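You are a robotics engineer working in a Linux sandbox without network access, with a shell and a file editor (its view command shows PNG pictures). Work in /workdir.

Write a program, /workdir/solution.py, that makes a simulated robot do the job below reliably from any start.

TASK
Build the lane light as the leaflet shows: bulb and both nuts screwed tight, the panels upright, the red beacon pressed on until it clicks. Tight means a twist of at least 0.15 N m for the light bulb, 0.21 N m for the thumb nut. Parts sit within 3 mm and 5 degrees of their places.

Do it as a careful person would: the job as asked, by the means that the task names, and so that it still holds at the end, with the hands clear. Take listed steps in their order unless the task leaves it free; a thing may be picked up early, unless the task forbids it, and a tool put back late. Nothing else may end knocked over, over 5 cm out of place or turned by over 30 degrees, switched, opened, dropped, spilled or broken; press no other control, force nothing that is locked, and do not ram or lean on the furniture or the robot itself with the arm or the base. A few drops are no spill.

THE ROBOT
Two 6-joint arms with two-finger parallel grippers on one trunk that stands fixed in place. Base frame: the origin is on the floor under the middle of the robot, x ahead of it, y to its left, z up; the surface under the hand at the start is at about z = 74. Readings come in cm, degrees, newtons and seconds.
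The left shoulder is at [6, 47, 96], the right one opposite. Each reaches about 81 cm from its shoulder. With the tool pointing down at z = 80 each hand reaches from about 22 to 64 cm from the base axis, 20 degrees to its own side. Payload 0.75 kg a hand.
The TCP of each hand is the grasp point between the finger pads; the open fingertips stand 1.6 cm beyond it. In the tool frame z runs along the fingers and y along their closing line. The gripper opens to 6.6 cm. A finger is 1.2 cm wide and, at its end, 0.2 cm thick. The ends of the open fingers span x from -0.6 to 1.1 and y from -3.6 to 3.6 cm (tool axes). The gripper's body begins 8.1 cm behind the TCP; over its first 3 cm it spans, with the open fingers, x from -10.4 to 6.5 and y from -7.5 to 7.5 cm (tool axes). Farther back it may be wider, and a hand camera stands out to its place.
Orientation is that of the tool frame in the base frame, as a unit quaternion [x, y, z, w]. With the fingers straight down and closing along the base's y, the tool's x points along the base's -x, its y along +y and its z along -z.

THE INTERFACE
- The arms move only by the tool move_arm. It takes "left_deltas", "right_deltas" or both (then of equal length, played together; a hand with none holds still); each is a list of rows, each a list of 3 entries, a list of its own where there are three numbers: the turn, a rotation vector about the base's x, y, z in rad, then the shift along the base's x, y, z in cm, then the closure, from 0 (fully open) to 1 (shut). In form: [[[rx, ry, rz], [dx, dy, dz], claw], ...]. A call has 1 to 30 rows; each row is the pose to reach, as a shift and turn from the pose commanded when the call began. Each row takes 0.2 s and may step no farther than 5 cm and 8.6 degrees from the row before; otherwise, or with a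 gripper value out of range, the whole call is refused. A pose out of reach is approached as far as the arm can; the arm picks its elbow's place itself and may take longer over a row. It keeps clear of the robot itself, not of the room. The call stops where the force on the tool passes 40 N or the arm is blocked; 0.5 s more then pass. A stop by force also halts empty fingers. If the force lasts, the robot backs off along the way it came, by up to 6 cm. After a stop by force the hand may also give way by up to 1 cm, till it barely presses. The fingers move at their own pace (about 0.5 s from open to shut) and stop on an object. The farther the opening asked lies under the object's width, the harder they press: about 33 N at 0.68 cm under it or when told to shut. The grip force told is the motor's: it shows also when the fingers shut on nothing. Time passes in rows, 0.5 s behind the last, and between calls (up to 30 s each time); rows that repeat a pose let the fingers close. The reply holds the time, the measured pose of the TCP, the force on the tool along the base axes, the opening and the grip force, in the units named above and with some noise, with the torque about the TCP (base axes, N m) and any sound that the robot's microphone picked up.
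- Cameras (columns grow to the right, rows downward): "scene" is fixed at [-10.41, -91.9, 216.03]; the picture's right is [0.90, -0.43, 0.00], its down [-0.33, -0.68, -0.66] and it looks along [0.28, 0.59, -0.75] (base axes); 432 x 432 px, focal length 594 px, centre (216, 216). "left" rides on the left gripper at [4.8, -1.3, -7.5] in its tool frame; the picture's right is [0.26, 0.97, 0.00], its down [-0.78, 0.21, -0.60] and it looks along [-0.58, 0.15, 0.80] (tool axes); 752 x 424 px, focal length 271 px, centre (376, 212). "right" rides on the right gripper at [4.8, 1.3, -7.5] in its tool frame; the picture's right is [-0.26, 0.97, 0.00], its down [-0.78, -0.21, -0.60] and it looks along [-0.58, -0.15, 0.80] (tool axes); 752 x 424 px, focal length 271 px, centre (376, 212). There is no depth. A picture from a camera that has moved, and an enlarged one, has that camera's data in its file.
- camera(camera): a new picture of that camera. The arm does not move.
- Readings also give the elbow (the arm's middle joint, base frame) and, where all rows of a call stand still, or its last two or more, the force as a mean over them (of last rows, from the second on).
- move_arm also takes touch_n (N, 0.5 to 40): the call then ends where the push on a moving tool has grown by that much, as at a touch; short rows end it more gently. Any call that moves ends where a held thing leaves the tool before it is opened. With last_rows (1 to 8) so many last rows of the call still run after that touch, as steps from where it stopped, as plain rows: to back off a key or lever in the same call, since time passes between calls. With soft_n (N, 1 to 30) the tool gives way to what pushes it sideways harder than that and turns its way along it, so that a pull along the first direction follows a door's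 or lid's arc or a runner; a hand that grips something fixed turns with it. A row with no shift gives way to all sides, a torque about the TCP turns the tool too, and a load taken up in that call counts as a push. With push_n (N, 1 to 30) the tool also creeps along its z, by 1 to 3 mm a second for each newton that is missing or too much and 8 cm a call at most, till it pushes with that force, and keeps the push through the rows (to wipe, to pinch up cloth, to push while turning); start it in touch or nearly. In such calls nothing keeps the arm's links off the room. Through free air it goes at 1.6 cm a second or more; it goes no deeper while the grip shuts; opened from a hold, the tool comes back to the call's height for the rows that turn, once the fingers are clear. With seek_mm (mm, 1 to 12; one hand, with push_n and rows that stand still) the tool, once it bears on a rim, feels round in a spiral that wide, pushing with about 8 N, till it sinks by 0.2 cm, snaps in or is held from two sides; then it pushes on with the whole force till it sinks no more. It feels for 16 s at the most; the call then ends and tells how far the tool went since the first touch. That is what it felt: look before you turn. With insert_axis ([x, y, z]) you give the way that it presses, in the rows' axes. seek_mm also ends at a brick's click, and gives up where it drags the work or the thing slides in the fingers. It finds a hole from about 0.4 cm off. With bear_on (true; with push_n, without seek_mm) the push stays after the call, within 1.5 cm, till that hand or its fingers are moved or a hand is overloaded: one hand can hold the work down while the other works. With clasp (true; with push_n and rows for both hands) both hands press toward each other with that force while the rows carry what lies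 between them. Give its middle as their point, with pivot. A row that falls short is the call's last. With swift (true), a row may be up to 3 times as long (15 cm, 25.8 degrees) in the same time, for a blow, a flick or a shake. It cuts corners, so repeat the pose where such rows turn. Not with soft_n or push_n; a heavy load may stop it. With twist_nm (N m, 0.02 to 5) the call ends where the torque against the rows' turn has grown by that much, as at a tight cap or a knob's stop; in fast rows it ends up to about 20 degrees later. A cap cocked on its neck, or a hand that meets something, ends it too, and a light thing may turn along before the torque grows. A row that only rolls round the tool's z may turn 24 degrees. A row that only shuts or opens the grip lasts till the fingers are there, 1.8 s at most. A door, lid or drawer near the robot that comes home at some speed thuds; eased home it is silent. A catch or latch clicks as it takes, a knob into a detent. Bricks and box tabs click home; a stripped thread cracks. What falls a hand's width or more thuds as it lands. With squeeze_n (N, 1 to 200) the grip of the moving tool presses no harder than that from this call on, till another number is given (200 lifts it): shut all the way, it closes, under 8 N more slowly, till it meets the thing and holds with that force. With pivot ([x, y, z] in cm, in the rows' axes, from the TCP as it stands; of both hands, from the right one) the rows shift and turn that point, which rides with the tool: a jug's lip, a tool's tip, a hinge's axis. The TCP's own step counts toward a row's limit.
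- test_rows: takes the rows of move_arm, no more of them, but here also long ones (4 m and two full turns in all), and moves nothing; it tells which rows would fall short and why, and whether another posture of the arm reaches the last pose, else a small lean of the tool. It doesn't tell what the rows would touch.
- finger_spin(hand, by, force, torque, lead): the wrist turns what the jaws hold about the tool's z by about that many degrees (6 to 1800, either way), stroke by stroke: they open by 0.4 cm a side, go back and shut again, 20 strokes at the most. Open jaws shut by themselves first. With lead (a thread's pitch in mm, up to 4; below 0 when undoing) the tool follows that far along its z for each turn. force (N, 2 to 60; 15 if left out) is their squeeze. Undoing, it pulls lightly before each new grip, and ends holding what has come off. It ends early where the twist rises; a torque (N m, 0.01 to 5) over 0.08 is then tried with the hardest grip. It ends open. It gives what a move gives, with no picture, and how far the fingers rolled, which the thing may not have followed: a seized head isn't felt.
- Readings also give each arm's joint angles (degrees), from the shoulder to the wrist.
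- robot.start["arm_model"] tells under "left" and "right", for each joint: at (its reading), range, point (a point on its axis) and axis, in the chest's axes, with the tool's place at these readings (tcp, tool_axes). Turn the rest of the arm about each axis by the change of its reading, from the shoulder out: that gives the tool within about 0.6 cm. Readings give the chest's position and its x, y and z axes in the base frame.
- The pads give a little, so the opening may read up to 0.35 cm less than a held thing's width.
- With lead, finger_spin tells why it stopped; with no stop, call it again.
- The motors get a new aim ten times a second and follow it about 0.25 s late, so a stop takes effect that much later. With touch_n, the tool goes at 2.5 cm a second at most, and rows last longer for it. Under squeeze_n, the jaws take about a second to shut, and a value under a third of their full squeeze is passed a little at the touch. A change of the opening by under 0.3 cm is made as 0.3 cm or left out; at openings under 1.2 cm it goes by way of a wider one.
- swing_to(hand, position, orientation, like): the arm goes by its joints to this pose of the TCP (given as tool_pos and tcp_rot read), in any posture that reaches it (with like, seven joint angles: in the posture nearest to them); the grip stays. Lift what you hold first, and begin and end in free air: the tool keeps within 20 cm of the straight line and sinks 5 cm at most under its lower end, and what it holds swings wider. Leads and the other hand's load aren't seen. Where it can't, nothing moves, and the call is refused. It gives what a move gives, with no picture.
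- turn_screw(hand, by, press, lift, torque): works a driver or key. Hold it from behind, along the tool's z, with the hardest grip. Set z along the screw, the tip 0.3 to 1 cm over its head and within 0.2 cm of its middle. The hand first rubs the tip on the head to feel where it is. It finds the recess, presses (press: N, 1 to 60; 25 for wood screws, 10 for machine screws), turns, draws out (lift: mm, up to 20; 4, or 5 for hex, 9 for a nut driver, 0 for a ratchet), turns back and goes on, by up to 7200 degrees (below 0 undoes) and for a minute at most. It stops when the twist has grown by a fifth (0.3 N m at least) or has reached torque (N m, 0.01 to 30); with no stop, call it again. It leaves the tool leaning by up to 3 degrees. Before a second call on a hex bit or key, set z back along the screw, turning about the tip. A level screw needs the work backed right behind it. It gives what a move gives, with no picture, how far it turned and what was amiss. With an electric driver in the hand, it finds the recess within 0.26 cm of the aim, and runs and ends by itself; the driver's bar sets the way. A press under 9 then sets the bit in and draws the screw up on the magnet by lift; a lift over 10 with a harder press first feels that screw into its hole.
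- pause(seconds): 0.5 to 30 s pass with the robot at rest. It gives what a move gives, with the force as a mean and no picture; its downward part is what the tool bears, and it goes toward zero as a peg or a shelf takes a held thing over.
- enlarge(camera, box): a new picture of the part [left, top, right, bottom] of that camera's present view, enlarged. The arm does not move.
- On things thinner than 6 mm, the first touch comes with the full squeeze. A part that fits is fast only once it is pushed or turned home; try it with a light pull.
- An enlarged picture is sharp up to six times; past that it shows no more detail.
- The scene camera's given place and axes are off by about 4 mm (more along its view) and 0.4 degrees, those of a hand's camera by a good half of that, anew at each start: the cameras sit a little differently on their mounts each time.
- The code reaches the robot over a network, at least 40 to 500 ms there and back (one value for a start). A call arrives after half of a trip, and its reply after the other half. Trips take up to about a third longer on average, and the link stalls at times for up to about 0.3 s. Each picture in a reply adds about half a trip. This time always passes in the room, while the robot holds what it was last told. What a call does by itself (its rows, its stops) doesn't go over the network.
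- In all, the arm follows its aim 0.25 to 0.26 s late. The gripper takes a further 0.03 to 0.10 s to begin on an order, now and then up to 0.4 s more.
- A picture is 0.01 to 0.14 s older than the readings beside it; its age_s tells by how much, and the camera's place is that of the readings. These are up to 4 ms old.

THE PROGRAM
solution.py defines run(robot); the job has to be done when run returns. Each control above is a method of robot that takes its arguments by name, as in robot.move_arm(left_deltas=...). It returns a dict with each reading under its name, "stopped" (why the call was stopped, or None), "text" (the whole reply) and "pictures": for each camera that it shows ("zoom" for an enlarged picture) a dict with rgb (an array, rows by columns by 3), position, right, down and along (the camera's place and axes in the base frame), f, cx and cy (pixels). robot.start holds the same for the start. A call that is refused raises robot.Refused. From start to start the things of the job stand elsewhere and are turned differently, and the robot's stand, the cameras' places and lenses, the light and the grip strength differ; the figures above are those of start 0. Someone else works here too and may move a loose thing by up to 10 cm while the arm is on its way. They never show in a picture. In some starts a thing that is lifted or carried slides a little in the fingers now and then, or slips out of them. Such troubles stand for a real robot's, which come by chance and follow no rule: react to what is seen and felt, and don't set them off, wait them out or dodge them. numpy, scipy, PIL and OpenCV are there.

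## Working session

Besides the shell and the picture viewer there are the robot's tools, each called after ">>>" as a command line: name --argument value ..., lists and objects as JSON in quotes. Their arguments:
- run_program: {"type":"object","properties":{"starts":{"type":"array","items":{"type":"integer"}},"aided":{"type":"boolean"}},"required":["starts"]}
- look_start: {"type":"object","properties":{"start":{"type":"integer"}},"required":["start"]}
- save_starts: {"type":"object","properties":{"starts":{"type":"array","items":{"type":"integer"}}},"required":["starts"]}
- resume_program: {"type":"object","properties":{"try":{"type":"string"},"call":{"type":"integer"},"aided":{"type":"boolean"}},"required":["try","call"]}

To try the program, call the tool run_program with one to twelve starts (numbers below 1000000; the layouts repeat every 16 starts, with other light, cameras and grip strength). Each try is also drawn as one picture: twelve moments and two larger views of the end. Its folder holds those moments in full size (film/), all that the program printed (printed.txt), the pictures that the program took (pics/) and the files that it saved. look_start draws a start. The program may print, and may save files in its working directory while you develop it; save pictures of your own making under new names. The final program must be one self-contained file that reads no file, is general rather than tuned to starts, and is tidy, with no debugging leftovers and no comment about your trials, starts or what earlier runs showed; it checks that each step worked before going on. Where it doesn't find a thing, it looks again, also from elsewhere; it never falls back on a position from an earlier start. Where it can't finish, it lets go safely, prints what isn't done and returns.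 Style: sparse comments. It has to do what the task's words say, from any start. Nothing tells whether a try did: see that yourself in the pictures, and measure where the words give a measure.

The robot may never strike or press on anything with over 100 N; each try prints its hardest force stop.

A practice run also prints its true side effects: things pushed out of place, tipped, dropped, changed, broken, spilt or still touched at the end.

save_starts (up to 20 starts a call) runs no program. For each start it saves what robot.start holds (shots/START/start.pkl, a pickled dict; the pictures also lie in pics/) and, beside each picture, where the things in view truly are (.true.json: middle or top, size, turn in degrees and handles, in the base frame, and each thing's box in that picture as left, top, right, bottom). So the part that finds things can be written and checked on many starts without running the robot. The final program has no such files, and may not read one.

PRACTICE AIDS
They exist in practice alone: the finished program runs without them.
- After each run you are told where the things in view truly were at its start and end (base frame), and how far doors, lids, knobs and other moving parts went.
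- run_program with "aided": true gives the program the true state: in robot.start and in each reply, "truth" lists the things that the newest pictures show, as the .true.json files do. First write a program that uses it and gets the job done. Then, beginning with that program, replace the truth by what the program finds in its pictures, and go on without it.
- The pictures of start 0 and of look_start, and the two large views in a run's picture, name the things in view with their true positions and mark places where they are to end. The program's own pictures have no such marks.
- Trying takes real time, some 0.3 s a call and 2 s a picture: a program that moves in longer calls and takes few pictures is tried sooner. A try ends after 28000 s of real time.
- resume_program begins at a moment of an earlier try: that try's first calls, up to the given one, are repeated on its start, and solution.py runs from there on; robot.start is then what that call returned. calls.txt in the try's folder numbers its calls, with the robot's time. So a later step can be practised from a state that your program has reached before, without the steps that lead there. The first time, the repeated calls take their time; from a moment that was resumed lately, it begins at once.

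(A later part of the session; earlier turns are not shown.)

```bash
cd /workdir && cat src/g_arm.py src/h_sight.py
```

```text
from f_belief import *


# ---------------------------------------------------------------- arms

FRICTION = np.array([0.10, 0.10, 0.10, 0.11, 0.18, 0.10])
SAG = np.array([0.0, 0.146, 0.17, 0.6, 0.0, 0.0])
OFFSETS = np.array([0.6, 0.6, 1.1, 1.7, 1.1, 1.8])
FLEX = np.array([0.0, 0.1, 0.3, 0.3, 0.3, 0.0])
PLAY = np.array([0.12, 0.08, 0.10, 0.20, 0.15, 0.20])
SUBSETS = np.array(list(itertools.product((0.0, 1.0), repeat=6)))


class Trouble(Exception):
    """A step that did not work and may be tried again."""


class Arm:
    """One arm. Its true pose is its reading plus joint offsets, flex and play, which the filter learns."""

    def __init__(self, robot, belief, name):
        start = robot.start
        self.robot, self.belief, self.name = robot, belief, name
        self.side = 1 if name == "left" else -1
        self.chain = Chain(start["arm_model"][name], np.array(start["chest position"]))
        self.errors, self.claw, self.held, self.heard = np.zeros(18), 0.0, None, ""
        self.slot = belief.enrol(self, np.diag(np.r_[OFFSETS, FLEX, PLAY] ** 2))
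        self.q, self.failures = None, []
        self.note(start)
        self.command = self.holding(self.q)
        self.eye = Eye(belief, name, start["pictures"][name], self)

    def absorb(self, step):
        self.errors = self.errors + step
        self.pose = self.chain.forward(self.q + self.bend(self.q))

    def bend(self, q):
        return self.errors[:6] + self.errors[6:12] * self.chain.weight(q) + self.errors[12:]

    def jacobian(self):
        J, joints = np.zeros((6, len(self.belief.P))), self.chain.jacobian(self.q, self.pose[:3, 3])
        J[:, self.slot] = np.hstack([joints, joints * self.chain.weight(self.q), joints])
        return J

    def note(self, reply):
        self.gap, self.force = reply[self.name + "_finger_gap"], np.array(reply[self.name + "_ft_force"])
        self.torque = np.array(reply[self.name + "_wrist_torque"])
        q = np.array(reply[self.name + "_joint angles"])[JOINTS]
        place = self.chain.forward(q)[:3, 3]
        J = self.chain.jacobian(q, place)[:3]
        self.sense(q + J.T @ np.linalg.solve(J @ J.T + 0.7 * np.eye(3), reply[self.name + "_tool_pos"] - place))

    def sense(self, q):
        if self.q is not None:
            moved = np.abs(q - self.q)
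            self.forget(np.exp(-moved / 25 - moved.max() / 60))
        self.q = q
        self.absorb(0)

    def forget(self, kept):
        """Lets the play of the joints take new values."""
        play, P = np.arange(self.slot.stop - 6, self.slot.stop), self.belief.P
        P[play] *= kept[:, None]
        P[:, play] *= kept
        P[play, play] += (1 - kept ** 2) * PLAY ** 2
        self.errors[12:] *= kept

    def aim(self, T):
        """Joint readings that bring the true tool to T."""
        q = self.chain.solve(T)[0]
        return q - self.bend(q - self.errors[:6])

    def bodies(self, q=None, gap=None):
        links = self.chain.links(self.q + self.bend(self.q) if q is None else q)
        return links + [(finger_boxes(self.gap if gap is None else gap), links[0][1])]

    def holding(self, q):
        """The joint command that just bears the arm's weight at q."""
        return q - SAG * self.chain.weight(q)

    def friction(self, q):
        return FRICTION + 0.1 * np.abs(self.chain.weight(q))

    @property
    def slack(self):
        return self.command - self.holding(self.q)

    def paced(self, commands):
        """The joint commands, with more of them put in where a row would step too far."""
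        rows = [self.command]
        for command in commands:
            move = between(self.chain.forward(rows[-1]), self.chain.forward(command))
            n = int(max(norm(move[:3]) / 4.6, deg(norm(move[3:])) / 8))
            rows += list(np.linspace(rows[-1], command, 2 + n + (n > 0))[1:])
        return rows[1:]

    def send(self, commands, **options):
        """Goes through these joint commands. Returns why it was stopped, if it was."""
        commands = self.paced(commands)
        for i in range(0, len(commands), 30):
            rows = [between(self.chain.forward(self.command), self.chain.forward(c)) for c in commands[i:i + 30]]
            rows = [[d[3:].tolist(), d[:3].tolist(), float(self.claw)] for d in rows]
            reply = self.robot.move_arm(**{self.name + "_deltas": rows}, **options)
            self.note(reply)
            self.heard += "".join(line for line in reply["text"].splitlines() if line.startswith("heard"))
            self.command = self.q if reply["stopped"] else commands[i:i + 30][-1]
            if self.held and self.gap < 0.4 * self.held.kind.width:
                thing, self.held = self.held, None
                thing.put(None, thing.pose, on_table(3, 30))
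                thing.known = False
                raise Trouble(f"the {thing.kind.name} slipped out of the fingers")
            if reply["stopped"]:
                return reply["stopped"]
        return ""

    def follow(self, path, step=3.0, touching=False, ease=1.0, **options):
        """Goes through joint readings, leading each joint by its friction."""
        rows, q, slack = [], self.q, self.slack
        for goal in path:
            band = self.friction(goal)
            lead = np.where(np.abs(goal - q) > 0.02, np.sign(goal - q) * band, np.clip(slack, -band, band))
            lead = np.where(lead * slack < 0, slack + ease * (lead - slack), lead)
            move = between(self.chain.forward(q), self.chain.forward(goal))
            n = int(max(norm(move[:3]) / step, deg(norm(move[3:])) / 5.5, np.abs(goal - q).max() / 5)) + 1
            rows += [(q + (goal - q) * k / n, slack + (lead - slack) * min(1, k / 2 + (n < 2))) for k in range(1, n + 1)]
            q, slack = goal, lead
        before = self.q if len(rows) <= 30 else rows[-30][0]
        stopped = self.send([self.holding(q) + lead for q, lead in rows], **options)
        if not touching:
            if stopped:
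                raise Trouble(f"the {self.name} hand met something")
            sliding = (np.sign(lead) * (self.q - before) > 0.15) & (np.abs(lead) >= band)
            self.command = self.command + np.where(sliding, 0.4 * (lead - self.slack), 0)
            self.command = self.holding(self.q) + np.clip(self.slack, -1.1 * band, 1.1 * band)
        return stopped

    def straight(self, goal, step=1.5, **options):
        start, shift = self.pose, between(self.pose, goal)
        n = int(max(norm(shift[:3]) / step, deg(norm(shift[3:])) / 5)) + 1
        return self.follow([self.aim(nudged(start, shift * k / n)) for k in range(1, n + 1)], **options)

    def edge(self, goal, point, tolerance, **options):
        """One small move of a point of the tool toward its goal, which reverses as few joints as it can."""
        now = self.pose @ pose(point)
        error = between(now, goal @ pose(point)) / tolerance
        J = self.chain.jacobian(self.q, now[:3, 3]) / tolerance[:, None]
        Js = J * SUBSETS[:, None]
        moves = np.linalg.solve(Js.transpose(0, 2, 1) @ Js + 0.02 * np.eye(6), (error @ Js)[..., None])[..., 0]
        scatter = SUBSETS * (0.02 + 0.2 * np.abs(np.sign(moves) * self.friction(self.q) - self.slack))
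        cost = ((moves @ J.T - error) ** 2).sum(1) + ((scatter * norm(J, axis=0)) ** 2).sum(1)
        cost[0] = np.inf
        self.follow([self.q + moves[cost.argmin()]], **options)

    def settle(self, goal, point, tolerance, tries=10):
        """Brings a point of the tool, and the tool's turn, within tolerance."""
        for _ in range(tries):
            if np.abs(between(self.pose @ pose(point), goal @ pose(point)) / tolerance).max() < 1:
                return
            self.edge(goal, point, tolerance, ease=0.85)

    def shake(self, strength):
        """Jiggles the joints about their command, less and less, so that friction lets go."""
        amplitude = strength * (self.friction(self.q) + [0.3, 0.0, 0.15, 0.5, 0.5, 0.5])
        phases = np.arange(10)[:, None] * np.pi * np.array([0.5, 1, 1, 1, 0.5, 1]) + [0, 0, np.pi, 0, np.pi / 2, 0]
        self.send([*(self.command + amplitude * np.cos(phases) * np.linspace(1.2, 0.5, 10)[:, None]), self.command])

    def relax(self):
        self.send([self.holding(self.q)] * 2)

    def grip(self, gap, squeeze=200):
        """Opens the fingers to this gap, or with 0 shuts them with at most this force."""
        self.claw = float(np.clip(1 - gap / JAWS, 0, 1))
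        self.send([self.command] * 3, squeeze_n=squeeze)
from g_arm import *


# ---------------------------------------------------------------- sight

BENCH = np.array([[15.0, -58.0], [82.0, 62.0]])
FINEST = 27  # pixels per cm


class Sight:
    """The cameras, and what is known of the arms and the things."""

    def __init__(self, robot):
        self.robot, self.belief = robot, Belief()
        self.arms = [Arm(robot, self.belief, name) for name in ("left", "right")]
        self.scene = Eye(self.belief, "scene", robot.start["pictures"]["scene"])
        kinds = [LAMP, RACK, HOLDER, ROOF, BEACON, BULB, NUT, NUT, *PANELS, LEAFLET]
        self.things = [Thing(self.belief, kind) for kind in kinds]
        self.lamp, self.rack, self.holder, self.roof, self.beacon, self.bulb = self.things[:6]
        self.nuts, self.panels, self.leaflet = self.things[6:8], self.things[8:12], self.things[12]
        self.cup = Seat(self.holder, pose(UP * (0.3 + GLOBE)), 1.7, 0, [-UP * GLOBE], within(0.1, 0.3, 1.5, 9))
        self.parked, self.bench = set(), BENCH

    def shoot(self, eye, points=None, pad=1.5):
        """A picture, enlarged round the given points; None if they are out of view."""
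        box, size = None, eye.plain.size
        if points is not None:
            P = apply(inv(eye.pose), points)
            uv, pad = eye.plain.pixel(P), pad * eye.plain.f / max(P[:, 2].min(), 3)
            lo, hi = np.maximum(uv.min(0) - pad, 0), np.minimum(uv.max(0) + pad, size)
            if (hi - lo < 2.2 * pad).any() and not eye.plain.within(uv).any():
                return None
            part = max(((hi - lo) / size).max(), 1 / 6, eye.plain.f / (FINEST * max(P[:, 2].mean(), 3)))
            corner = np.clip((lo + hi - part * size) / 2, 0, size * (1 - part))
            box = np.r_[corner, corner + part * size].tolist() if part < 0.8 else None
        if box:
            return Picture(self.robot.enlarge(camera=eye.name, box=box)["pictures"]["zoom"], eye.gains)
        return Picture(self.robot.camera(camera=eye.name)["pictures"][eye.name], eye.gains)

    def blockers(self, eye, thing):
        bodies = [(t.kind.shape, t.pose) for t in self.things if t.known and t is not thing]
        for arm in self.arms:
            bodies += [(finger_hulls(arm.gap, grow=0.1), arm.pose)] if arm is eye.arm else arm.bodies()
        return [(shape, inv(eye.pose) @ T) for shape, T in bodies]

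    def expected(self, eye, picture, body, shape):
        T, J = relative(eye, body)
        middle = apply(T, shape.middle)
        far = norm(middle)
        S = J @ self.belief.P @ J.T + spread(0.012 + 0.0002 * far, 0.08)
        S[:3, :3] += np.outer(middle, middle) * (0.002 + 0.3 * far / (picture.f * shape.radius)) ** 2
        if shape.glossy and body.parent is eye.arm is not None:  # seen edge-on
            S += twice(T[:3, :3]) @ spread([1.5, 0, 1.5], [0, 15, 0]) @ twice(T[:3, :3].T)
        return T, J, S

    def match(self, eye, picture, body, shape, others):
        """Fits a body's edges within what the filter allows, without changing the filter."""
        T, _, S = self.expected(eye, picture, body, shape)
        return locate(picture, shape, T, S, others)

    def learn(self, eye, picture, body, shape, found):
        T, J, S = self.expected(eye, picture, body, shape)
        doubt = max(0.82 - found.share, 0) * (body is self.lamp)
        self.belief.update(J, S + spread(0.8 * doubt, 4 * doubt), between(T, found.T), found.info)

    def measure(self, eye, picture, thing):
        if picture is None:
            return Fit(None)
        shape, others = thing.kind.shape, self.blockers(eye, thing)
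        found = self.match(eye, picture, thing, shape, others)
        if found.share < 0.8 and found.shown > (25 if thing.carried else 40):
            trusted = self.belief.P.copy()
            if thing is self.lamp or thing.fitted:
                self.belief.P *= 9
            else:
                thing.loosen(thing.give(4))
            wider = self.match(eye, picture, thing, shape, others)
            if wider.good and wider.count > 1.15 * found.count and wider.share > 0.7:
                found = wider
            else:
                self.belief.P = trusted
        if found.good:
            self.learn(eye, picture, thing, shape, found)
        return found

    def look(self, eye, things, points=None, pad=1.5):
        """Measures these things, in this order, in a new picture."""
        picture = self.shoot(eye, points, pad)
        return [self.measure(eye, picture, thing) for thing in things]

    def outline(self, thing):
        return apply(thing.pose, thing.kind.shape.corners)

    def calibrate(self, arm):
        """Finds how the hand's camera sits, from the fingertips."""
        for gap in (0.6, 3.0):
            arm.grip(gap)
            picture = self.shoot(arm.eye, apply(arm.pose, [(0, -2, 1.6), (0, 2, 1.6), (0, 0, -1)]), 1.0)
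            fingers = finger_hulls(arm.gap, DARK)
            found = self.match(arm.eye, picture, arm, fingers, ())
            if found.good:
                self.learn(arm.eye, picture, arm, fingers, found)

    def spots(self, eye, picture, thing, kind, near):
        """Places on the table, the likeliest first, where a patch of the kind's paint and size stands out."""
        hidden = np.zeros(picture.size[::-1], np.uint8)
        for shape, T in self.blockers(eye, thing):
            for middle, half in zip(shape.middles, shape.halves) if not shape.hulls else ():
                P = apply(T, middle + half * np.array(list(itertools.product((-1, 1), repeat=3))))
                if P[:, 2].min() > 3:
                    cv2.fillConvexPoly(hidden, cv2.convexHull(picture.pixel(P).astype(np.int32)), 1)
        axes = [np.arange(lo, hi, np.clip(kind.size / 3, 0.6, 1.5)) for lo, hi in BENCH.T]
        places = np.stack(np.meshgrid(*axes, apply(kind.resting(0, 0, 0), kind.anchor)[2]), -1).reshape(-1, 3)
        P = apply(inv(eye.pose), places)
        keep = picture.within(picture.pixel(P)) & (P[:, 2] > 5)
        places, P, angle = places[keep], P[keep], np.arange(12)[:, None] * np.pi / 6
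        if not len(P):
            return []
        e1 = unit(np.cross(P, [0, 1, 0]))
        ring = kind.size * (np.cos(angle) * e1[:, None] + np.sin(angle) * np.cross(unit(P), e1)[:, None])
        uvs = [picture.pixel(P[:, None] + k * ring) for k in (np.resize([0.7, 0.45], 12)[:, None], 1.4)]
        inner, outer = (picture.colour(uv) for uv in uvs)
        cells = [np.clip(uv.astype(int), 0, picture.size - 1) for uv in uvs]
        seen = picture.within(uvs[0]) & (hidden[cells[0][..., 1], cells[0][..., 0]] == 0)
        inside = painted(inner, kind.paint)
        if kind.paint == WHITE:
            seen &= painted(outer, WHITE) | ~inside
            votes = np.where(inside, np.clip(np.log((inner.sum(-1) + 9) / (outer.sum(-1) + 9)) / 0.2, -1, 1), -1)
        else:
            votes = 1.0 * inside - 0.6 * painted(outer, kind.paint) * (hidden[cells[1][..., 1], cells[1][..., 0]] == 0)
        score, found = (votes * seen).sum(1) / np.maximum(seen.sum(1), 8), []
        if near is not None:
            score *= np.where(norm(places - near, axis=1) < 15, 1, 0.6)
        while score.max() > (0.1 if kind is FULL_RACK else 0.22) and len(found) < 4:
            found.append(places[score.argmax()])
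            score[norm(places - found[-1], axis=1) < 1.5 + 1.2 * kind.size] = 0
        return found

    def find(self, eye, picture, thing, near=None):
        """Searches a picture for a thing that rests on the table."""
        kind, thing.known = FULL_RACK if thing is self.rack else thing.kind, False
        shape, best = kind.shape, None
        yaws = np.arange(0, 360 if kind is BULB else kind.period or 1, 10 if shape.radius > 8 else 15)
        for place in self.spots(eye, picture, thing, kind, near):
            doubt = 1.0 + 0.6 * kind.size
            close = self.shoot(eye, place[None], norm(shape.corners - kind.anchor, axis=1).max() + doubt / 2)
            camera, others, tries = eye.pose, self.blockers(eye, thing), []
            far = norm(place - camera[:3, 3])
            small = close.shrunk(close.f / far * shape.radius / 36)
            for yaw in yaws:
                T = kind.resting(0, 0, yaw)
                T = shifted(T, place - apply(T, kind.anchor))
                for score, offset in slide(small, shape, inv(camera) @ T, others, doubt * small.f / far, 1):
                    ray = camera[:3, :3] @ small.ray(small.pixel(apply(inv(camera), place)) + offset)
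                    tries.append((score, shifted(T, camera[:3, 3] + ray * (place[2] - camera[2, 3]) / ray[2] - place)))
            for _, T in sorted(tries, key=lambda t: -t[0])[:4]:
                thing.put(None, T, on_table(0.8, 7))
                found = self.match(eye, close, thing, shape, others)
                whole = len(Edges(close, shape, found.T).points)
                merit = found.share * min(1, found.shown / (0.6 * whole + 1)) ** 0.5
                if found.good and merit > (best[0] if best else 0.62) and coated(close, kind, found.T, others) > 1.35 - merit:
                    best = merit, camera @ found.T, close
                if best and best[0] > 0.88:
                    break
            if best and best[0] > 0.72:
                break
        if best:
            thing.lay(kind.settled(best[1]), 0.8, 7)
            found = self.match(eye, best[2], thing, shape, self.blockers(eye, thing))
            thing.loosen(spread([20, 20, 0.15 * (thing is self.lamp)], [0, 0, 20]))
            self.learn(eye, best[2], thing, shape, found)
        return bool(best)
```

```bash
cd /workdir && cat src/i_plan.py src/j_scout.py
```

```text
from h_sight import *


# ---------------------------------------------------------------- planning

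ROOM = Shape([slab(70, 150, 0, TABLE, NOTHING, x=84), slab(18, 70, 0, 83, NOTHING)] +
             [slab(90, 20, 0, 200, NOTHING, x=50, y=y) for y in (-86, 86)])
DETOUR = 50  # the price of a relay that only brings a part nearer


@functools.lru_cache(None)
def grasps(kind):
    """Tool poses in the part's frame, and what each costs."""
    offsets = np.array([0, -0.3, 0.3, -0.65, 0.65]) * kind.shape.halves[0, 0] if kind in PANELS else [0.0]
    turns = range(0, 180, 15) if kind is ROOF else [0]
    tilts, skews = (range(-126, 127, 9), (0, -20, 20, -40, 40)) if kind is BULB else (range(-kind.steepest, kind.steepest + 1, 6), [0])
    options = list(itertools.product(tilts, turns, offsets, skews))
    return (np.array([grasp(kind, *option) for option in options]),
            np.array([0.15 * abs(offset) + 0.05 * abs(skew) for _, _, offset, skew in options]))


def grasp(kind, tilt, turn=0, offset=0, skew=0):
    pad = [TIP[0] * min(1, 0.3 + abs(tilt) / 15), 0, TIP[2] - kind.depth]
    return pose((offset, 0, kind.grip), rot_z(turn) @ rot_y(-tilt) @ DOWN @ rot_z(skew)) @ inv(pose(pad))


def opening(kind):
    return 6.0 if kind is BULB else min(JAWS, kind.width + 2.2)


def eased(arm, tool):
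    """The tool pose, leant just so far that the arm reaches it."""
    axis = unit(np.cross(arm.chain.shoulder - tool[:3, 3], tool[:3, 2]))
    leant = (turned(tool, rad(angle) * axis, tool[:3, 3]) for angle in range(0, 30, 2))
    return next((T for T in leant if arm.chain.solve(T)[1] > 0), tool)


def backed(arm, tool, height, drawn=1.0):
    """The tool pose raised, and drawn back along the fingers."""
    return eased(arm, shifted(tool, height * (UP - drawn * (tool[:3, 2] - tool[2, 2] * UP))))


def facing(arm, place, point, pitch):
    """The tool pose that puts the hand's camera at a place, seeing a point `pitch` degrees off the fingers' line."""
    d = np.array(point) - place
    R = rot_z(deg(np.arctan2(d[1], d[0]))) @ rot_y(pitch - deg(np.arctan2(norm(d[:2]), -d[2]))) @ DOWN
    return pose(place - R @ arm.eye.mount[:3, 3], R)


def crowding(arm, tool, gap, obstacles, margin=0.6):
    """A cost that grows as the arm comes near things."""
    *links, fingers = arm.bodies(arm.chain.solve(tool)[0], gap)
    body = clearance(solids(links), obstacles)
    if body < margin:
        return np.inf
    tips = clearance(solids([fingers]), obstacles, 1.0)
    return np.inf if tips < margin - 0.58 else 1.5 / (body + 0.1) + 0.3 / (max(tips, 0) + 0.2)


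def headroom(arm, tool, obstacles, drawn):
    """The arm's least gap to things on its way up from a tool pose."""
    return min(clearance(solids(arm.chain.links(arm.chain.solve(backed(arm, tool, h, drawn))[0])[:2]), obstacles, 1.5) for h in (2.5, 5.5))


def apart(kind, first, second):
    """Whether both hands can hold a part at once with these grasps."""
    gap = lambda shapes: clearance(*(solids([(shape, g) for shape in shapes]) for g in (first, second)), 1.5)
    return first[:3, 2] @ second[:3, 2] < 0.6 and gap([HAND]) > 1.2 and all(
        gap([HAND, finger_boxes(width)]) > (1.2 if kind in PANELS else 0.3) for width in (kind.width, opening(kind)))


class Site:
    """A seat at which one arm is to take or leave a part, with the grasps that it can use there."""

    def __init__(self, planner, arm, thing, seat, ignore=(), holds=None, rolls=(0,)):
        kind = thing.kind
        self.arm, self.kind, self.seat, self.T = arm, kind, seat, seat.at(seat.rest)
        self.grasps, self.prices = grasps(kind) if holds is None else (np.array(holds), np.zeros(len(holds)))
        self.margin = 0.6 if holds is None else 0.1
        turns = list(itertools.product(range(0, 360, kind.period or 15), rolls))
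        self.turns = np.array([turned(pose(R=rot_z(a)), [rad(roll), 0, 0], UP * kind.grip) for a, roll in turns])
        self.obstacles = planner.obstacles(arm, (thing, *ignore), False)
        tools, self.checked = self.T @ self.turns @ self.grasps[:, None], {}
        self.costs = 0.5 * (deg(np.arccos(np.clip(-tools[..., 2, 2], -1, 1))) / 30) ** 2 + 0.8 * np.abs(turns)[:, 1]
        for height in (0, max(seat.mouth - seat.rest + 1.5, 3.5)):
            q, room = arm.chain.solve(tools + pose(UP * height) - pose())
            strain = 4 / np.maximum(room, 1) + 0.2 * (q[..., [3, 5]] ** 2).sum(-1) / 1e4
            self.costs += np.where(room > 10 * self.margin - 2, strain, np.inf)
        for tool in arm.failures if holds is None else ():
            self.costs += 3 * (norm((tools - tool)[..., :3, :] * [1, 1, 1, 0.15], axis=(2, 3)) < 0.45)
        self.bounds = self.costs.min(1)

    def best(self, g):
        """Cost and symmetric turn of the best way to use grasp g."""
        if g not in self.checked:
            best = np.inf, None
            for s in np.argsort(self.costs[g]):
                if self.costs[g, s] < best[0]:
                    tool = self.T @ self.turns[s] @ self.grasps[g]
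                    cost = self.costs[g, s] + crowding(self.arm, tool, opening(self.kind), self.obstacles, self.margin)
                    if cost < best[0] and headroom(self.arm, tool, self.obstacles, 0) > self.margin:
                        best = cost, self.turns[s]
            self.checked[g] = best
        return self.checked[g]

    def usable(self):
        options = [(self.best(g)[0] + self.prices[g], g) for g in np.nonzero(np.isfinite(self.bounds))[0]]
        return [(cost, self.best(g)[1] @ self.grasps[g]) for cost, g in sorted(options) if np.isfinite(cost)]


class Carry:
    """One arm taking a part with a grasp to a seat, or, without one, to where the other hand takes it over."""

    def __init__(self, arm, cost=np.inf, grasp=None, seat=None, meeting=None, head_on=False):
        self.arm, self.cost, self.grasp, self.seat, self.meeting, self.head_on = arm, cost, grasp, seat, meeting, head_on


def cheapest(starts, ends):
    best = Carry(None)
    for a, b in zip(starts, ends):
        bounds = a.prices + a.bounds + b.bounds
        for g in np.argsort(bounds):
            if bounds[g] + 1.2 >= best.cost:
                break
            if np.isfinite(b.best(g)[0]) and a.prices[g] + a.best(g)[0] + b.best(g)[0] < best.cost:
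                best = Carry(a.arm, a.prices[g] + a.best(g)[0] + b.best(g)[0], a.best(g)[1] @ a.grasps[g], b.seat)
    return best


def price(chain):
    return sum(carry.cost + 1.5 for carry in chain)


class Planner(Sight):
    def other(self, arm):
        return self.arms[arm is self.arms[0]]

    def obstacles(self, arm, ignore=(), with_arm=True):
        bodies = [(ROOM, pose())] + [(t.kind.shape, t.pose) for t in self.things if t.known and t not in ignore]
        return solids(bodies + (self.other(arm).bodies() if with_arm else []))

    def lane(self, arm, tool, thing):
        """How far the hand draws back along its fingers, on the freest way to and from a thing."""
        obstacles = self.obstacles(arm, [thing], False)
        return max((1.0, 0.5, 0.0), key=lambda drawn: headroom(arm, tool, obstacles, drawn))

    def route(self, arm, goal):
        """Joint readings on a free way to the goal."""
        obstacles, start = self.obstacles(arm, [arm.held]), arm.q
        bend = arm.bend((start + goal) / 2)

        def room(q):
            bodies = arm.bodies(q + bend)
            if arm.held:
                bodies.append((arm.held.kind.shape, bodies[0][1] @ arm.held.T))
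            return clearance(solids(bodies), obstacles), bodies[0][1][:3, 3]

        def free(path, wanted, slope):
            for a, b in zip(path, path[1:]):
                n = int((np.abs(b - a) * [1, 1, 1, 0.4, 0.4, 0.3]).max() / 2) + 2
                for share in np.random.default_rng(0).permutation(np.linspace(0, 1, n)):
                    gap, place = room(a + (b - a) * share)
                    if gap < min(wanted, *(g - 0.3 + slope * norm(place - p) for g, p in ends)) or place[0] < 14:
                        return False
            return True

        def away(q, height, drawn=0):
            T = arm.chain.forward(q)
            lifted, spare = arm.chain.solve(shifted(T, height * (UP - drawn * (UP + T[:3, 2]))))
            return lifted if spare > 0 else q + height * np.array([0, -1, 0, 0, 0.5, 0])

        ends, rng = [room(start), room(goal)], np.random.default_rng(1)
        exits = [(0, 0), *itertools.product((5, 10, 16, 24), (0, 1))]
        for margins in (3.0, 0.15), (1.8, 0.06), (1.0, 0.0):
            for a, b in sorted(itertools.product(exits, repeat=2), key=np.sum):
                path = [start, away(start, *a), away(goal, *b), goal]
                if free(path, *margins):
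                    return path[1:]
            for _ in range(150):
                a, b = (away(q, rng.uniform(0, 20), rng.uniform(0, 1.5)) for q in (start, goal))
                via = away((start + goal) / 2, 15) + rng.normal(0, [15, 12, 15, 15, 15, 15])
                if arm.chain.solve(arm.chain.forward(via))[1] > 0 and free([start, a, via, b, goal], *margins):
                    return [a, via, b, goal]
        raise Trouble("no free way for the arm")

    def lookout(self, arm, point, places, pitch):
        """Of these camera places, the reachable one at which the arm hides least from the scene camera."""
        camera, obstacles, options = self.scene.pose, self.obstacles(arm, [arm.held], False), []
        table = np.array([(x, y, TABLE + 3) for x in range(25, 70, 4) for y in range(-42, 50, 4)], float)
        weights = 1 + 8 * (norm(table - point, axis=1) < 16)
        for place in places:
            tool = facing(arm, np.array(place, float), point, pitch)
            q, room = arm.chain.solve(tool)
            if room > 8 and clearance(solids(arm.bodies(q, JAWS)), obstacles) > 3.5:
                hidden = cast([(s, inv(camera) @ T) for s, T in arm.bodies(q)], unit(apply(inv(camera), table)))[2] >= 0
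                options.append((weights @ hidden + 0.5 * abs(norm(place - np.array(point)) - 45), tool))
        return min(options, key=lambda option: option[0])[1] if options else None

    def post(self, arm, points, busy, liked):
        """A tool pose from which this hand's camera sees the points diagonally, clear of the busy bodies."""
        middle, options = points.mean(0), []
        obstacles = [np.vstack(pair) for pair in zip(self.obstacles(arm, (), False), solids(busy))]
        for bearing, far, rise in itertools.product(range(75, 170, 10), (26, 32, 40, 50), (22, 32, 45)):
            place = middle + rot_z(arm.side * bearing) @ rot_y(-rise) @ [far, 0, 0]
            tool = facing(arm, place, middle, 26)
            q, room = arm.chain.solve(tool)
            if room > 8 and tool[0, 3] > 16 and clearance(solids(arm.bodies(q, JAWS)), obstacles, 5) > 4.5:
                depth = cast([(shape, shifted(T, -place)) for shape, T in busy], unit(points - place))[0]
                hidden = (depth < norm(points - place, axis=1) - 1).mean()
                options.append((6 * hidden + (bearing - liked) ** 2 / 600 + far / 12 + rise / 30, tool))
        return min(options, key=lambda option: option[0])[1] if options else None

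    def free_spots(self, thing, towards, reserved=(), movable=()):
        """Empty seats on the known part of the table, nearest first to some points, each with the movable things in its way."""
        kind, (lo, hi), spots = thing.kind, self.bench, []
        fixed = [(t.kind.shape, t.pose) for t in self.things if t.known and t is not thing and t not in movable]
        fixed, step = solids([*fixed, *reserved]), 3.0 if kind is BULB else 2.0
        for x, y in itertools.product(np.arange(lo[0], hi[0], step), np.arange(lo[1], hi[1], step)):
            far = sum(max(norm([x, y] - p[:2]), 45) ** 4 for p in towards) ** 0.25
            spots += [(far, x, y, yaw) for yaw in range(0, 360 if kind is BULB else kind.period or 1, 30)]
        for _, x, y, yaw in sorted(spots):
            T = kind.resting(x, y, yaw)
            body, edge = solids([(kind.shape, T)]), apply(T, kind.shape.corners)[:, 0].min()
            if edge > lo[0] - (3 if kind is ROOF else 0) and clearance(body, fixed) > (1.2 if kind is ROOF else 2.5):
                yield Seat(None, T), [t for t in movable if clearance(body, solids([(t.kind.shape, t.pose)])) < 1.2]

    def sites(self, thing, seat, ignore=(), rolls=(0,)):
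        return [Site(self, arm, thing, seat, ignore, None, rolls) for arm in self.arms]

    def meeting(self, giver, first, second):
        """A pose of a part in the air at which the two hands can hold it with these grasps."""
        taker, middle = self.other(giver), (first + second)[:3, 3] / 2
        R = Rotation.align_vectors([[0, giver.side, 0]], [unit((second - first)[:3, 2])])[0].as_matrix()
        poses = np.array([pose((x, y, 104), rot_z(yaw) @ rot_y(roll) @ R) @ pose(-middle) for x, y, yaw, roll in
                          itertools.product((30, 36, 42), (-6, 0, 6), (-20, 0, 20), range(0, 360, 10))])
        (q1, room1), (q2, room2), (_, room3) = giver.chain.solve(poses @ first), *(taker.chain.solve(poses @ second @ pose(-UP * b)) for b in (0, 6))
        room = np.min([room1, room2, room3], axis=0)
        costs = np.abs(np.c_[q1[:, [3, 5]], q2[:, [3, 5]]]).sum(1) - np.minimum(room, 40) + 300 * (poses @ (first + second))[:, 2, 2]
        for n in np.argsort(costs):
            if room[n] > 10 and clearance(solids(giver.bodies(q1[n])[1:4]), solids(taker.bodies(q2[n]))) > 3 and all(
                    clearance(solids(arm.bodies(q[n])), self.obstacles(arm, [giver.held], False)) > 3 for arm, q in ((giver, q1), (taker, q2))):
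                return poses[n]

    def handover(self, thing, starts, ends):
        """Two carries that pass a panel from hand to hand."""
        pairs = [(c1 + c2, a.arm, g1, turn @ g2) for a, b in zip(starts, ends[::-1])
                 for (c1, g1), (c2, g2) in itertools.product(a.usable(), b.usable()) for turn in b.turns]
        for cost, giver, g1, g2 in sorted(pairs, key=lambda pair: pair[0]):
            meeting = self.meeting(giver, g1, g2) if apart(thing.kind, g1, g2) else None
            if meeting is not None:
                return [Carry(giver, cost + 6, g1, meeting=meeting), Carry(self.other(giver), 0, g2, ends[0].seat, head_on=True)]
        return [Carry(None)]

    def pinch(self, thing):
        """A carry that only gets a ball out of a tight place: with the very fingertips, at the end of an arm's reach."""
        best, centre = Carry(None), thing.pose[:3, 3]
        tips = [(x, y, TIP[2]) for x in (-0.15, 0.9) for y in (-0.5 * opening(BULB), 0.5 * opening(BULB))]
        for arm, bearing, roll in itertools.product(self.arms, range(0, 360, 10), range(0, 360, 10)):
            obstacles = self.obstacles(arm, [thing], False)
            tools = np.array([pose(centre, rot_z(bearing) @ rot_y(tilt) @ rot_z(roll) @ DOWN) for tilt in range(50)]) @ pose(0.1 * UP - TIP)
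            for tool in tools[arm.chain.solve(tools)[1] > 0][:6:2]:
                if apply(tool, tips)[:, 2].min() > TABLE + 0.05 and abs(tool[:3, 1] @ thing.pose[:3, 2]) < 0.6:
                    gap = min(clearance(solids(arm.chain.links(arm.chain.solve(tool)[0])), obstacles, 1.5), headroom(arm, tool, obstacles, 0))
                    cost = 2 / max(gap, 1e-3) + 2 * abs(tool[2, 1]) + sum(norm(tool - failed) < 0.4 for failed in arm.failures)
                    if gap > 0.25 and cost < best.cost:
                        best = Carry(arm, cost, inv(thing.pose) @ tool)
        return [best]

    def plan(self, thing, seat, reserved=None):
        """The cheapest chain of carries to a seat, and the small parts in its way. With reserved space, a relay is forced."""
        first = self.sites(thing, Seat(None, thing.pose), (), range(-9, 10, 3) if thing.kind in PANELS else (0,))
        if thing is self.bulb and not any(site.usable() for site in first):
            return self.pinch(thing), []
        last = self.sites(thing, seat)
        targets = [(last, [])]
        if thing is self.bulb and self.holder.known and thing.parent is not self.holder:
            stage = self.sites(thing, self.cup)
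            targets.append((stage, [cheapest(stage, last)]))
        best = [Carry(None)] if reserved else min(([cheapest(first, target)] + rest for target, rest in targets), key=price)
        if thing.kind in PANELS:
            return (best if price(best) < 22 else min(best, self.handover(thing, first, last), key=price)), []
        options = [(price(best), best, [])]
        if price(best) > (9 if len(targets) == 1 else 13):
            shoulders = [min((arm.chain.shoulder for arm in self.arms), key=lambda s: norm(s - T[:3, 3])) for T in (thing.pose, seat.at())]
            movable = [t for t in (*self.nuts, self.beacon) if t.known and not t.parent] if thing is self.roof else []
            for tried, (spot, in_way) in enumerate(self.free_spots(thing, shoulders, reserved or (), movable)):
                score = min(option[0] for option in options)
                if tried > (400 if score > DETOUR else 60):
                    break
                middle = self.sites(thing, spot, in_way)
                onward = min(([cheapest(middle, target)] + rest for target, rest in targets), key=price)
                beyond = min(price(onward), DETOUR + tried / 10) + 1 + 5 * len(in_way)
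                if beyond + 3 < score:
                    carry = cheapest(first, middle)
                    options.append((price([carry]) + beyond, [carry] + onward * int(np.isfinite(price(onward))), in_way))
        return min(options, key=lambda option: option[0])[1:]
from i_plan import *


# ---------------------------------------------------------------- getting about and finding things

class Scout(Planner):
    def travel(self, arm, tool):
        arm.follow(self.route(arm, arm.aim(eased(arm, tool))))

    def park(self, arm):
        """Takes a hand to its own side, from where its camera watches the lamp."""
        if arm not in self.parked:
            point = raised(self.lamp.pose, 10)[:3, 3] if self.lamp.known else np.array([46.0, 6.0, 80.0])
            places = [(x, arm.side * y, z) for x in (18, 26, 34, 42) for y in (40, 46, 52) for z in (104, 111, 118)]
            arm.claw = arm.claw if arm.held else 0.0
            self.travel(arm, self.lookout(arm, point, places, 26))
            self.parked.add(arm)

    def engage(self, arm):
        self.park(self.other(arm))
        self.parked.discard(arm)

    def attend(self, arm, tools, points, bearing=135):
        """Posts the other hand where it sees the points while this one works at these tool poses."""
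        busy = arm.bodies() + [body for tool in tools for body in arm.bodies(arm.aim(tool))]
        tool = self.post(self.other(arm), points, busy, bearing)
        if tool is not None:
            self.parked.discard(self.other(arm))
            self.travel(self.other(arm), tool)
            self.look(self.other(arm).eye, [self.lamp], self.outline(self.lamp))

    def scan(self, eye, missing, near):
        picture = self.shoot(eye)
        if eye.arm and self.lamp.known:
            self.measure(eye, picture, self.lamp)
        for thing in list(missing):
            if (self.lamp.known or thing is self.lamp) and self.find(eye, picture, thing, near):
                missing.remove(thing)
                for part, slot in zip(self.panels, SLOTS) if thing is self.rack else ():
                    part.put(thing, slot, spread([0.4, 0.08, 0.05], [2.0, 0.3, 0.8]))
                    part.known = True
        return not missing

    def search(self, things, near=None):
        """Finds things on the table: from the scene camera, then with the hands' cameras from place after place."""
        missing = list(things)
        for thing in missing:
            thing.known = False
        if self.scan(self.scene, missing, near):
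            return
        points = [(x, y) for y in (-24, 30, 0) for x in (35, 58)]
        if near is not None:
            points = [near[:2]] + sorted(points, key=lambda p: norm(p - near[:2]))
        for x, y in points:
            arm, point = self.arms[int(y < 0)], np.array([x, y, TABLE])
            places = [(min(x, 50) - back, y + arm.side * out, z) for back in (3, 10) for out in (0, 10, 20) for z in (108, 115)]
            tool = self.lookout(arm, point, places, 14)
            if tool is not None:
                self.engage(arm)
                self.travel(arm, tool)
                if self.scan(arm.eye, missing, near) or self.scan(self.scene, missing, near):
                    return
        raise Trouble("did not find the " + ", ".join(thing.kind.name for thing in missing))

    def find_leaflet(self, views):
        """Finds where behind the lamp a bright sheet best fits these (eye, picture) pairs."""
        grid = np.array(list(itertools.product(np.arange(14, 30, 0.6), range(-18, 19), np.arange(-16, 17, 1.5))))
        grid[:, :2] += self.lamp.pose[:2, 3]
        rim = [(0, y, 0) for y in range(-20, 21, 2)] + [(0, y, z) for y in (-21, 21) for z in range(1, 29, 3)]
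        inward = np.array([(0, 0, 1) if z == 0 else (0, -np.sign(y), 0) for _, y, z in rim])
        turns, score = Rotation.from_euler("z", grid[:, 2:], degrees=True).as_matrix(), 0
        for eye, picture in views:
            rims = [apply(LEAFLET.rest, rim + step * inward) @ turns.transpose(0, 2, 1) for step in (0.6, -0.6)]
            inner, outer = (picture.pixel(apply(inv(eye.pose), P + np.c_[grid[:, :2], 0 * grid[:, 0] + TABLE][:, None])) for P in rims)
            a, b = (picture.colour(uv).min(-1) + 10 for uv in (inner, outer))
            score += (np.clip(np.log(a / b) / 0.15, -1, 1) * picture.within(outer) * (a < 2 * b)).sum(1)
        self.leaflet.lay(LEAFLET.resting(*grid[score.argmax()]))

    def survey(self):
        for arm in self.arms:
            self.calibrate(arm)
            self.park(arm)
        self.search(self.things[:8])
        places = np.array([thing.pose[:2, 3] for thing in self.things[:8]])
        self.bench = np.array([self.lamp.pose[0, 3] - APRON + 2, places[:, 1].min() - 1]), places.max(0) + [2, 0]
        self.parked.clear()
        for arm in self.arms:
            self.park(arm)
            self.look(arm.eye, [self.lamp, self.roof, self.holder])
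            self.look(arm.eye, [self.lamp], self.outline(self.lamp))
        self.find_leaflet([(eye, self.shoot(eye)) for eye in (self.scene, *(arm.eye for arm in self.arms))])
```

```bash
cd /workdir && cat src/k_hand.py
```

```text
from j_scout import *


# ---------------------------------------------------------------- taking and leaving parts

TWIST_DOUBT = 0.12  # N m, the joints' friction in a reading


class Handler(Scout):
    def confirm(self, arm, thing):
        """Checks with the hand's camera that a thing still is where it was."""
        thing.loosen(thing.give(0.5))
        if not self.look(arm.eye, [thing], self.outline(thing))[0].good:
            thing.known = thing.carried
            raise Trouble(f"the {thing.kind.name} is not where it was")

    def pick(self, thing, carry):
        arm, kind, giver = carry.arm, thing.kind, thing.parent if thing.carried else None
        drawn = self.lane(arm, thing.pose @ carry.grasp, thing)
        goal = lambda height: backed(arm, thing.pose @ carry.grasp, height, drawn)
        if not giver:
            self.engage(arm)
        self.parked.discard(arm)
        arm.claw = 1 - opening(kind) / JAWS
        clear = kind.shape.corners[:, 2].max() - kind.grip + kind.depth
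        arm.failures.append(goal(0))
        self.travel(arm, goal(clear + 3))
        for height in (clear + 1.0, 0.7):
            self.confirm(arm, thing)
            if height < 1:
                arm.settle(goal(clear + 0.5), TIP, within(0.2, 0.5, 2, 2))
            arm.straight(goal(height))
        self.confirm(arm, thing)
        arm.straight(goal(0.25))
        arm.settle(goal(0), TIP, within(0.12, 0.17, 1.5, 1.5), 6)
        arm.grip(0)
        if not -min(0.45, 0.6 * kind.width) < arm.gap - kind.width < 0.3:
            arm.grip(opening(kind))
            raise Trouble(f"the {kind.name} was not gripped")
        arm.failures.pop()
        T, lift = inv(arm.pose) @ thing.pose, self.way_out(thing)
        if kind in PANELS:
            T = turned(T, np.cross(T[:3, 1], [0, np.sign(T[1, 1]), 0]), apply(T, UP * kind.grip))
        T[1, 3] = -(T[:3, :3] @ (UP * kind.grip))[1]
        if giver:
            self.let_go(giver)
            giver.straight(shifted(giver.pose, -7 * giver.pose[:3, 2]))
        thing.put(arm, T, spread(0.03, 0.8))
        arm.held = thing
        thing.loosen(thing.give(1.5))
        if giver:
            self.park(giver)
        else:
            arm.straight(eased(arm, raised(arm.pose, lift)))
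        thing.loosen(thing.give(0.5))
        self.look(arm.eye, [thing], self.outline(thing))

    def way_out(self, thing):
        """How far a part has to be lifted to come free."""
        if thing.kind in PANELS and norm((thing.pose - self.lamp.pose)[:2, 3]) < 10:
            return max(self.lamp.pose[2, 3] + STUD_TOP + 1 - thing.pose[2, 3], 1)
        return 3.5

    def let_go(self, arm):
        thing, arm.held = arm.held, None
        arm.relax()
        arm.grip(opening(thing.kind))

    def marks(self, seat):
        """The things that show where a seat is."""
        return [self.lamp, self.roof] if self.roof.fitted else [seat.target]

    def watch(self, arm, seat, slip):
        """Measures the held part and its target with all cameras. Returns the doubt at its tip, in cm."""
        thing, points = arm.held, apply(seat.at(seat.mouth), seat.tip)
        thing.loosen(thing.give(slip))
        self.look(arm.eye, [thing, *self.marks(seat)], np.vstack([self.outline(thing), points]))
        views = [self.look(eye, [*self.marks(seat), thing], points, 3.0)[-1] for eye in (self.other(arm).eye, self.scene)]
        if sum(view.count - 0.6 * view.shown for view in views) < 0:
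            return np.inf
        T, J = relative(seat.target, thing)
        rows = [(lever(T[:3, :3] @ point) @ J)[:2] for point in seat.tip]
        return max(np.trace(row @ self.belief.P @ row.T) for row in rows) ** 0.5

    def approach(self, arm, seat):
        """The tool's pose, as a function of the held part's height over its home; None if the arm can't get there."""
        thing = arm.held
        turn = Site(self, arm, thing, seat, holds=[inv(thing.T)]).best(0)[1]
        return None if turn is None else lambda height: seat.at(height) @ turn @ inv(thing.T)

    def align(self, arm, seat, goal):
        """Brings the held part's tip just over the mouth of its seat. Returns the doubt that is left."""
        for step in range(6):
            doubt = self.watch(arm, seat, 0.25 if step else 1.0)
            if not self.approach(arm, seat):
                raise Trouble(f"the {arm.held.kind.name} has turned in the fingers")
            tip = apply(arm.held.T, seat.tip.mean(0) * UP)
            miss = between(arm.pose @ pose(tip), goal(seat.mouth + 0.4) @ pose(tip))
            if np.abs(miss / seat.tolerance).max() < 1 and doubt < 0.2:
                break
            if norm(miss[:3]) > 1.2:
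                arm.straight(goal(seat.mouth + 1.0))
            else:
                arm.settle(goal(seat.mouth + 0.4), tip, 0.8 * seat.tolerance, 6)
        return doubt

    def sink(self, arm, goal, until, stride):
        """Lowers the held part to a height, or till it bears on something. Returns the height that it reached."""
        height, extra = arm.pose[2, 3] - goal(0)[2, 3], 0.0
        while height > until + 0.03 and extra < 0.7:
            target = goal(max(height - stride, until - 0.2) - extra)
            if arm.held.kind is NUT:
                arm.edge(target, arm.held.T[:3, 3], within(0.06, 0.15, 1.5, 9), touching=True)
            else:
                arm.straight(target, step=0.6, touching=True)
            before, height = height, arm.pose[2, 3] - goal(0)[2, 3]
            if before - height < 0.12:
                extra += 0.25 + (arm.force[2] > 7)
        return height

    def enter(self, arm, seat, goal):
        """Lowers the held part into its seat, jiggling it where it catches. Returns whether it is in."""
        thing, inside = arm.held, max(seat.mouth - 1.3, seat.rest)
        slack = 0.4 * (seat.mouth - inside)
        for depth, stride in (inside, 0.5), (seat.rest, 2.0):
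            height = self.sink(arm, goal, depth, stride)
            for strength in (1.0, 1.7):
                if height > depth + slack:
                    arm.shake(strength)
                    height = self.sink(arm, goal, depth, stride)
            if depth is inside:
                self.watch(arm, seat, 1.0)
                tips = apply(inv(seat.at()) @ thing.pose, seat.tip)
                if lean_of(thing.pose) > 5 or (tips - seat.tip)[:, 2].max() > inside + slack + 0.1:
                    return False
        return height < max(inside + slack, seat.rest + 1) and height < seat.rest + 2.5

    def insert(self, arm, seat):
        points, goal = apply(seat.at(seat.mouth), seat.tip), self.approach(arm, seat)
        self.travel(arm, goal(seat.mouth + 3))
        self.look(arm.eye, self.marks(seat))
        for bearing, allowed in (135, 0.3), (115, 0.3), (155, 0.4), (100, 0.5), (135, np.inf):
            self.attend(arm, [goal(seat.rest)], points, bearing)
            if self.align(arm, seat, goal) <= allowed and self.enter(arm, seat, goal):
                return
            arm.straight(goal(seat.mouth + 1.5))
        raise Trouble(f"the {arm.held.kind.name} did not go in")

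    def leave(self, arm, seat):
        """Opens the fingers and draws back."""
        thing = arm.held
        if seat.target:
            height = np.clip((thing.pose - seat.at())[2, 3], 0, 0 if thing.kind in (*PANELS, BEACON) else seat.rest + 0.1)
            thing.put(seat.target, raised(seat.home, height), spread([0.1, 0.1, 0.25], 1.5))
        else:
            thing.lay(thing.kind.settled(thing.pose), 0.4, 4)
        self.let_go(arm)
        self.withdraw(arm, thing)

    def withdraw(self, arm, thing=None):
        arm.straight(backed(arm, arm.pose, 4.5, self.lane(arm, arm.pose, thing)))

    def lay_down(self, arm, seat):
        thing, goal = arm.held, self.approach(arm, seat)
        self.travel(arm, goal(3.5))
        thing.loosen(thing.give(1.0))
        self.look(arm.eye, [thing, self.lamp])
        arm.straight(goal(1.0))
        arm.settle(goal(0.7), TIP, within(0.25, 0.4, 2, 3), 4)
        self.sink(arm, goal, -0.1, 0.5)
        self.leave(arm, seat)
        self.confirm(arm, thing)

    def check(self, arm, thing, seat, rest):
        for eyes in (arm.eye, self.other(arm).eye, self.scene), (self.scene, arm.eye):
            seen = any([self.look(eye, [*self.marks(seat), thing], self.outline(thing), 3)[-1].good for eye in eyes])
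            if seen and seat.bears(thing, rest):
                return
            thing.loosen(thing.give(2))
        thing.known = seen
        raise Trouble(f"the {thing.kind.name} does not sit right")

    def press(self, arm):
        """Pushes the held part straight down, harder and harder, till it is heard to snap home."""
        start, push = arm.pose, np.zeros(6)
        while "snap" not in arm.heard and push[2] > -6 and arm.force[2] < 34:
            push += np.r_[0.03 * arm.force[:2], -0.3, -0.7 * between(start, arm.pose)[3:]]
            if arm.send([arm.holding(arm.aim(nudged(start, push)))] * 2):
                break
        arm.follow([arm.q], touching=True)

    def arc(self, thing, seat):
        """The arm, grasp, first angle and span with which a part in its seat is best turned."""
        best, angles = (-np.inf, None), np.arange(0, -360, -5)
        for tilt, arm in itertools.product(sorted(range(-60, 61, 3), key=abs), self.arms):
            hold, obstacles = grasp(thing.kind, tilt), self.obstacles(arm, [thing], False)
            tools = np.array([seat.at() @ pose(R=rot_z(a)) @ hold for a in angles])
            free = np.minimum(*(arm.chain.solve(tools + pose(UP * h) - pose())[1] for h in (0, seat.rest))) > 3
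            merit = lambda span: np.log(np.clip(span, 1, 200)) - abs(tilt) / 40
            if merit(5 * free.sum()) > best[0]:
                free = [ok and np.isfinite(crowding(arm, tool, opening(thing.kind), obstacles, 0.5)) for ok, tool in zip(free, tools)]
                runs = [5 * (free[i:] + free[:i] + [False]).index(False) - 5 for i in range(len(free))]
                span = min(max(runs), 270)
                if span >= 20 and merit(span) > best[0]:
                    best = merit(span), (arm, hold, angles[np.argmax(runs)] - (max(runs) - span) / 2, span)
        if best[1] is None:
            raise Trouble(f"no hand can turn the {thing.kind.name}")
        return best[1]

    def height(self, arm, thing, seat):
        """Measures how high a part stands over its home."""
        thing.loosen(spread([0.01, 0.01, 0.1], 0.1))
        own = self.look(arm.eye, [*self.marks(seat), thing])[-1]
        other = self.look(self.other(arm).eye, [*self.marks(seat), thing], self.outline(thing), 4)[-1]
        if not own.good and not other.good:
            thing.known = False
            raise Trouble(f"the {thing.kind.name} is not where it was")
        return thing.T[2, 3] - seat.home[2, 3]

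    def screw(self, thing, seat, thread):
        """Turns a part down, stroke by stroke, till it is home and stands the twist that is asked."""
        kind, z = thing.kind, thing.T[2, 3] - seat.home[2, 3]
        arm, hold, first, span = self.arc(thing, seat)
        tool = lambda angle, z: seat.at(z) @ pose(R=rot_z(first - angle)) @ hold
        angle = lambda: (first - yaw_of(inv(seat.at()) @ arm.pose @ inv(hold)) + 40) % 360 - 40
        twist = lambda: (arm.torque + np.cross((arm.pose - seat.at())[:3, 3], arm.force) / 100)[2]

        def stroke(a, b, z, pitch, pace, **options):
            angles = np.linspace(a, b, int(abs(b - a) / pace) + 2)[1:]
            return arm.follow([arm.aim(tool(c, z - pitch * (c - a) / 360)) for c in angles], **options)

        def prove(z):
            """The greatest twist, read at rest between small steps."""
            most = 0.0
            for a in range(0, min(span, 24), 4):
                if stroke(a, a + 4, z, 0, 1.5, touching=True):
                    break
                most = max(most, twist())
                if most > thread.twist + TWIST_DOUBT:
                    break
            return most

        self.engage(arm)
        arm.claw = 1 - opening(kind) / JAWS
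        self.travel(arm, backed(arm, tool(0, z), 3, 0))
        z = self.height(arm, thing, seat)
        arm.straight(tool(0, z))
        total, due, jams, proofs, firm = 0, 0, 0, 0, False
        while proofs < 3:
            if total >= due:
                z, due = self.height(arm, thing, seat), total + 200
            if jams > 2 or total * thread.pitch / 360 > 2 * seat.rest:
                raise Trouble(f"the {kind.name} does not go down its thread")
            arm.settle(tool(0, z), TIP, within(0.12, 0.15, 1.5, 4))
            arm.grip(0, thread.squeeze)
            if firm and z < 0.6 * seat.rest:
                most = prove(z)
                firm = most > 0.7 * thread.twist
                proofs += 3 if most > thread.twist + TWIST_DOUBT else most > thread.twist + TWIST_DOUBT / 3
                jams += firm and not proofs
            else:
                free = 360 * (z - 0.12) / thread.pitch
                end, pace = (min(span, free), 4.8) if free > 110 else (min(span, 110), 3.8)
                stopped = stroke(0, end, z, thread.pitch, pace, touching=True, twist_nm=0.2 if z < 0.6 * seat.rest else 0.3)
                firm = bool(stopped) or twist() > 0.17
                z -= thread.pitch * angle() / 360
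                if stopped and z > 0.6 * seat.rest:
                    jams += 1
                    stroke(angle(), -15, z, thread.pitch, 3.8, touching=True)
            total, due = total + max(angle(), 10), 0 if firm else due
            arm.grip(opening(kind))
            thing.T[2, 3] = seat.home[2, 3] + max(z, 0)
            thing.threaded |= z < 0.4 * seat.rest
            if proofs < 3:
                stroke(angle(), 0, max(z, 0), 0, 4.8)
        arm.straight(backed(arm, arm.pose, 4, 0))
        self.check(arm, thing, seat, 0.3 * seat.rest)
```

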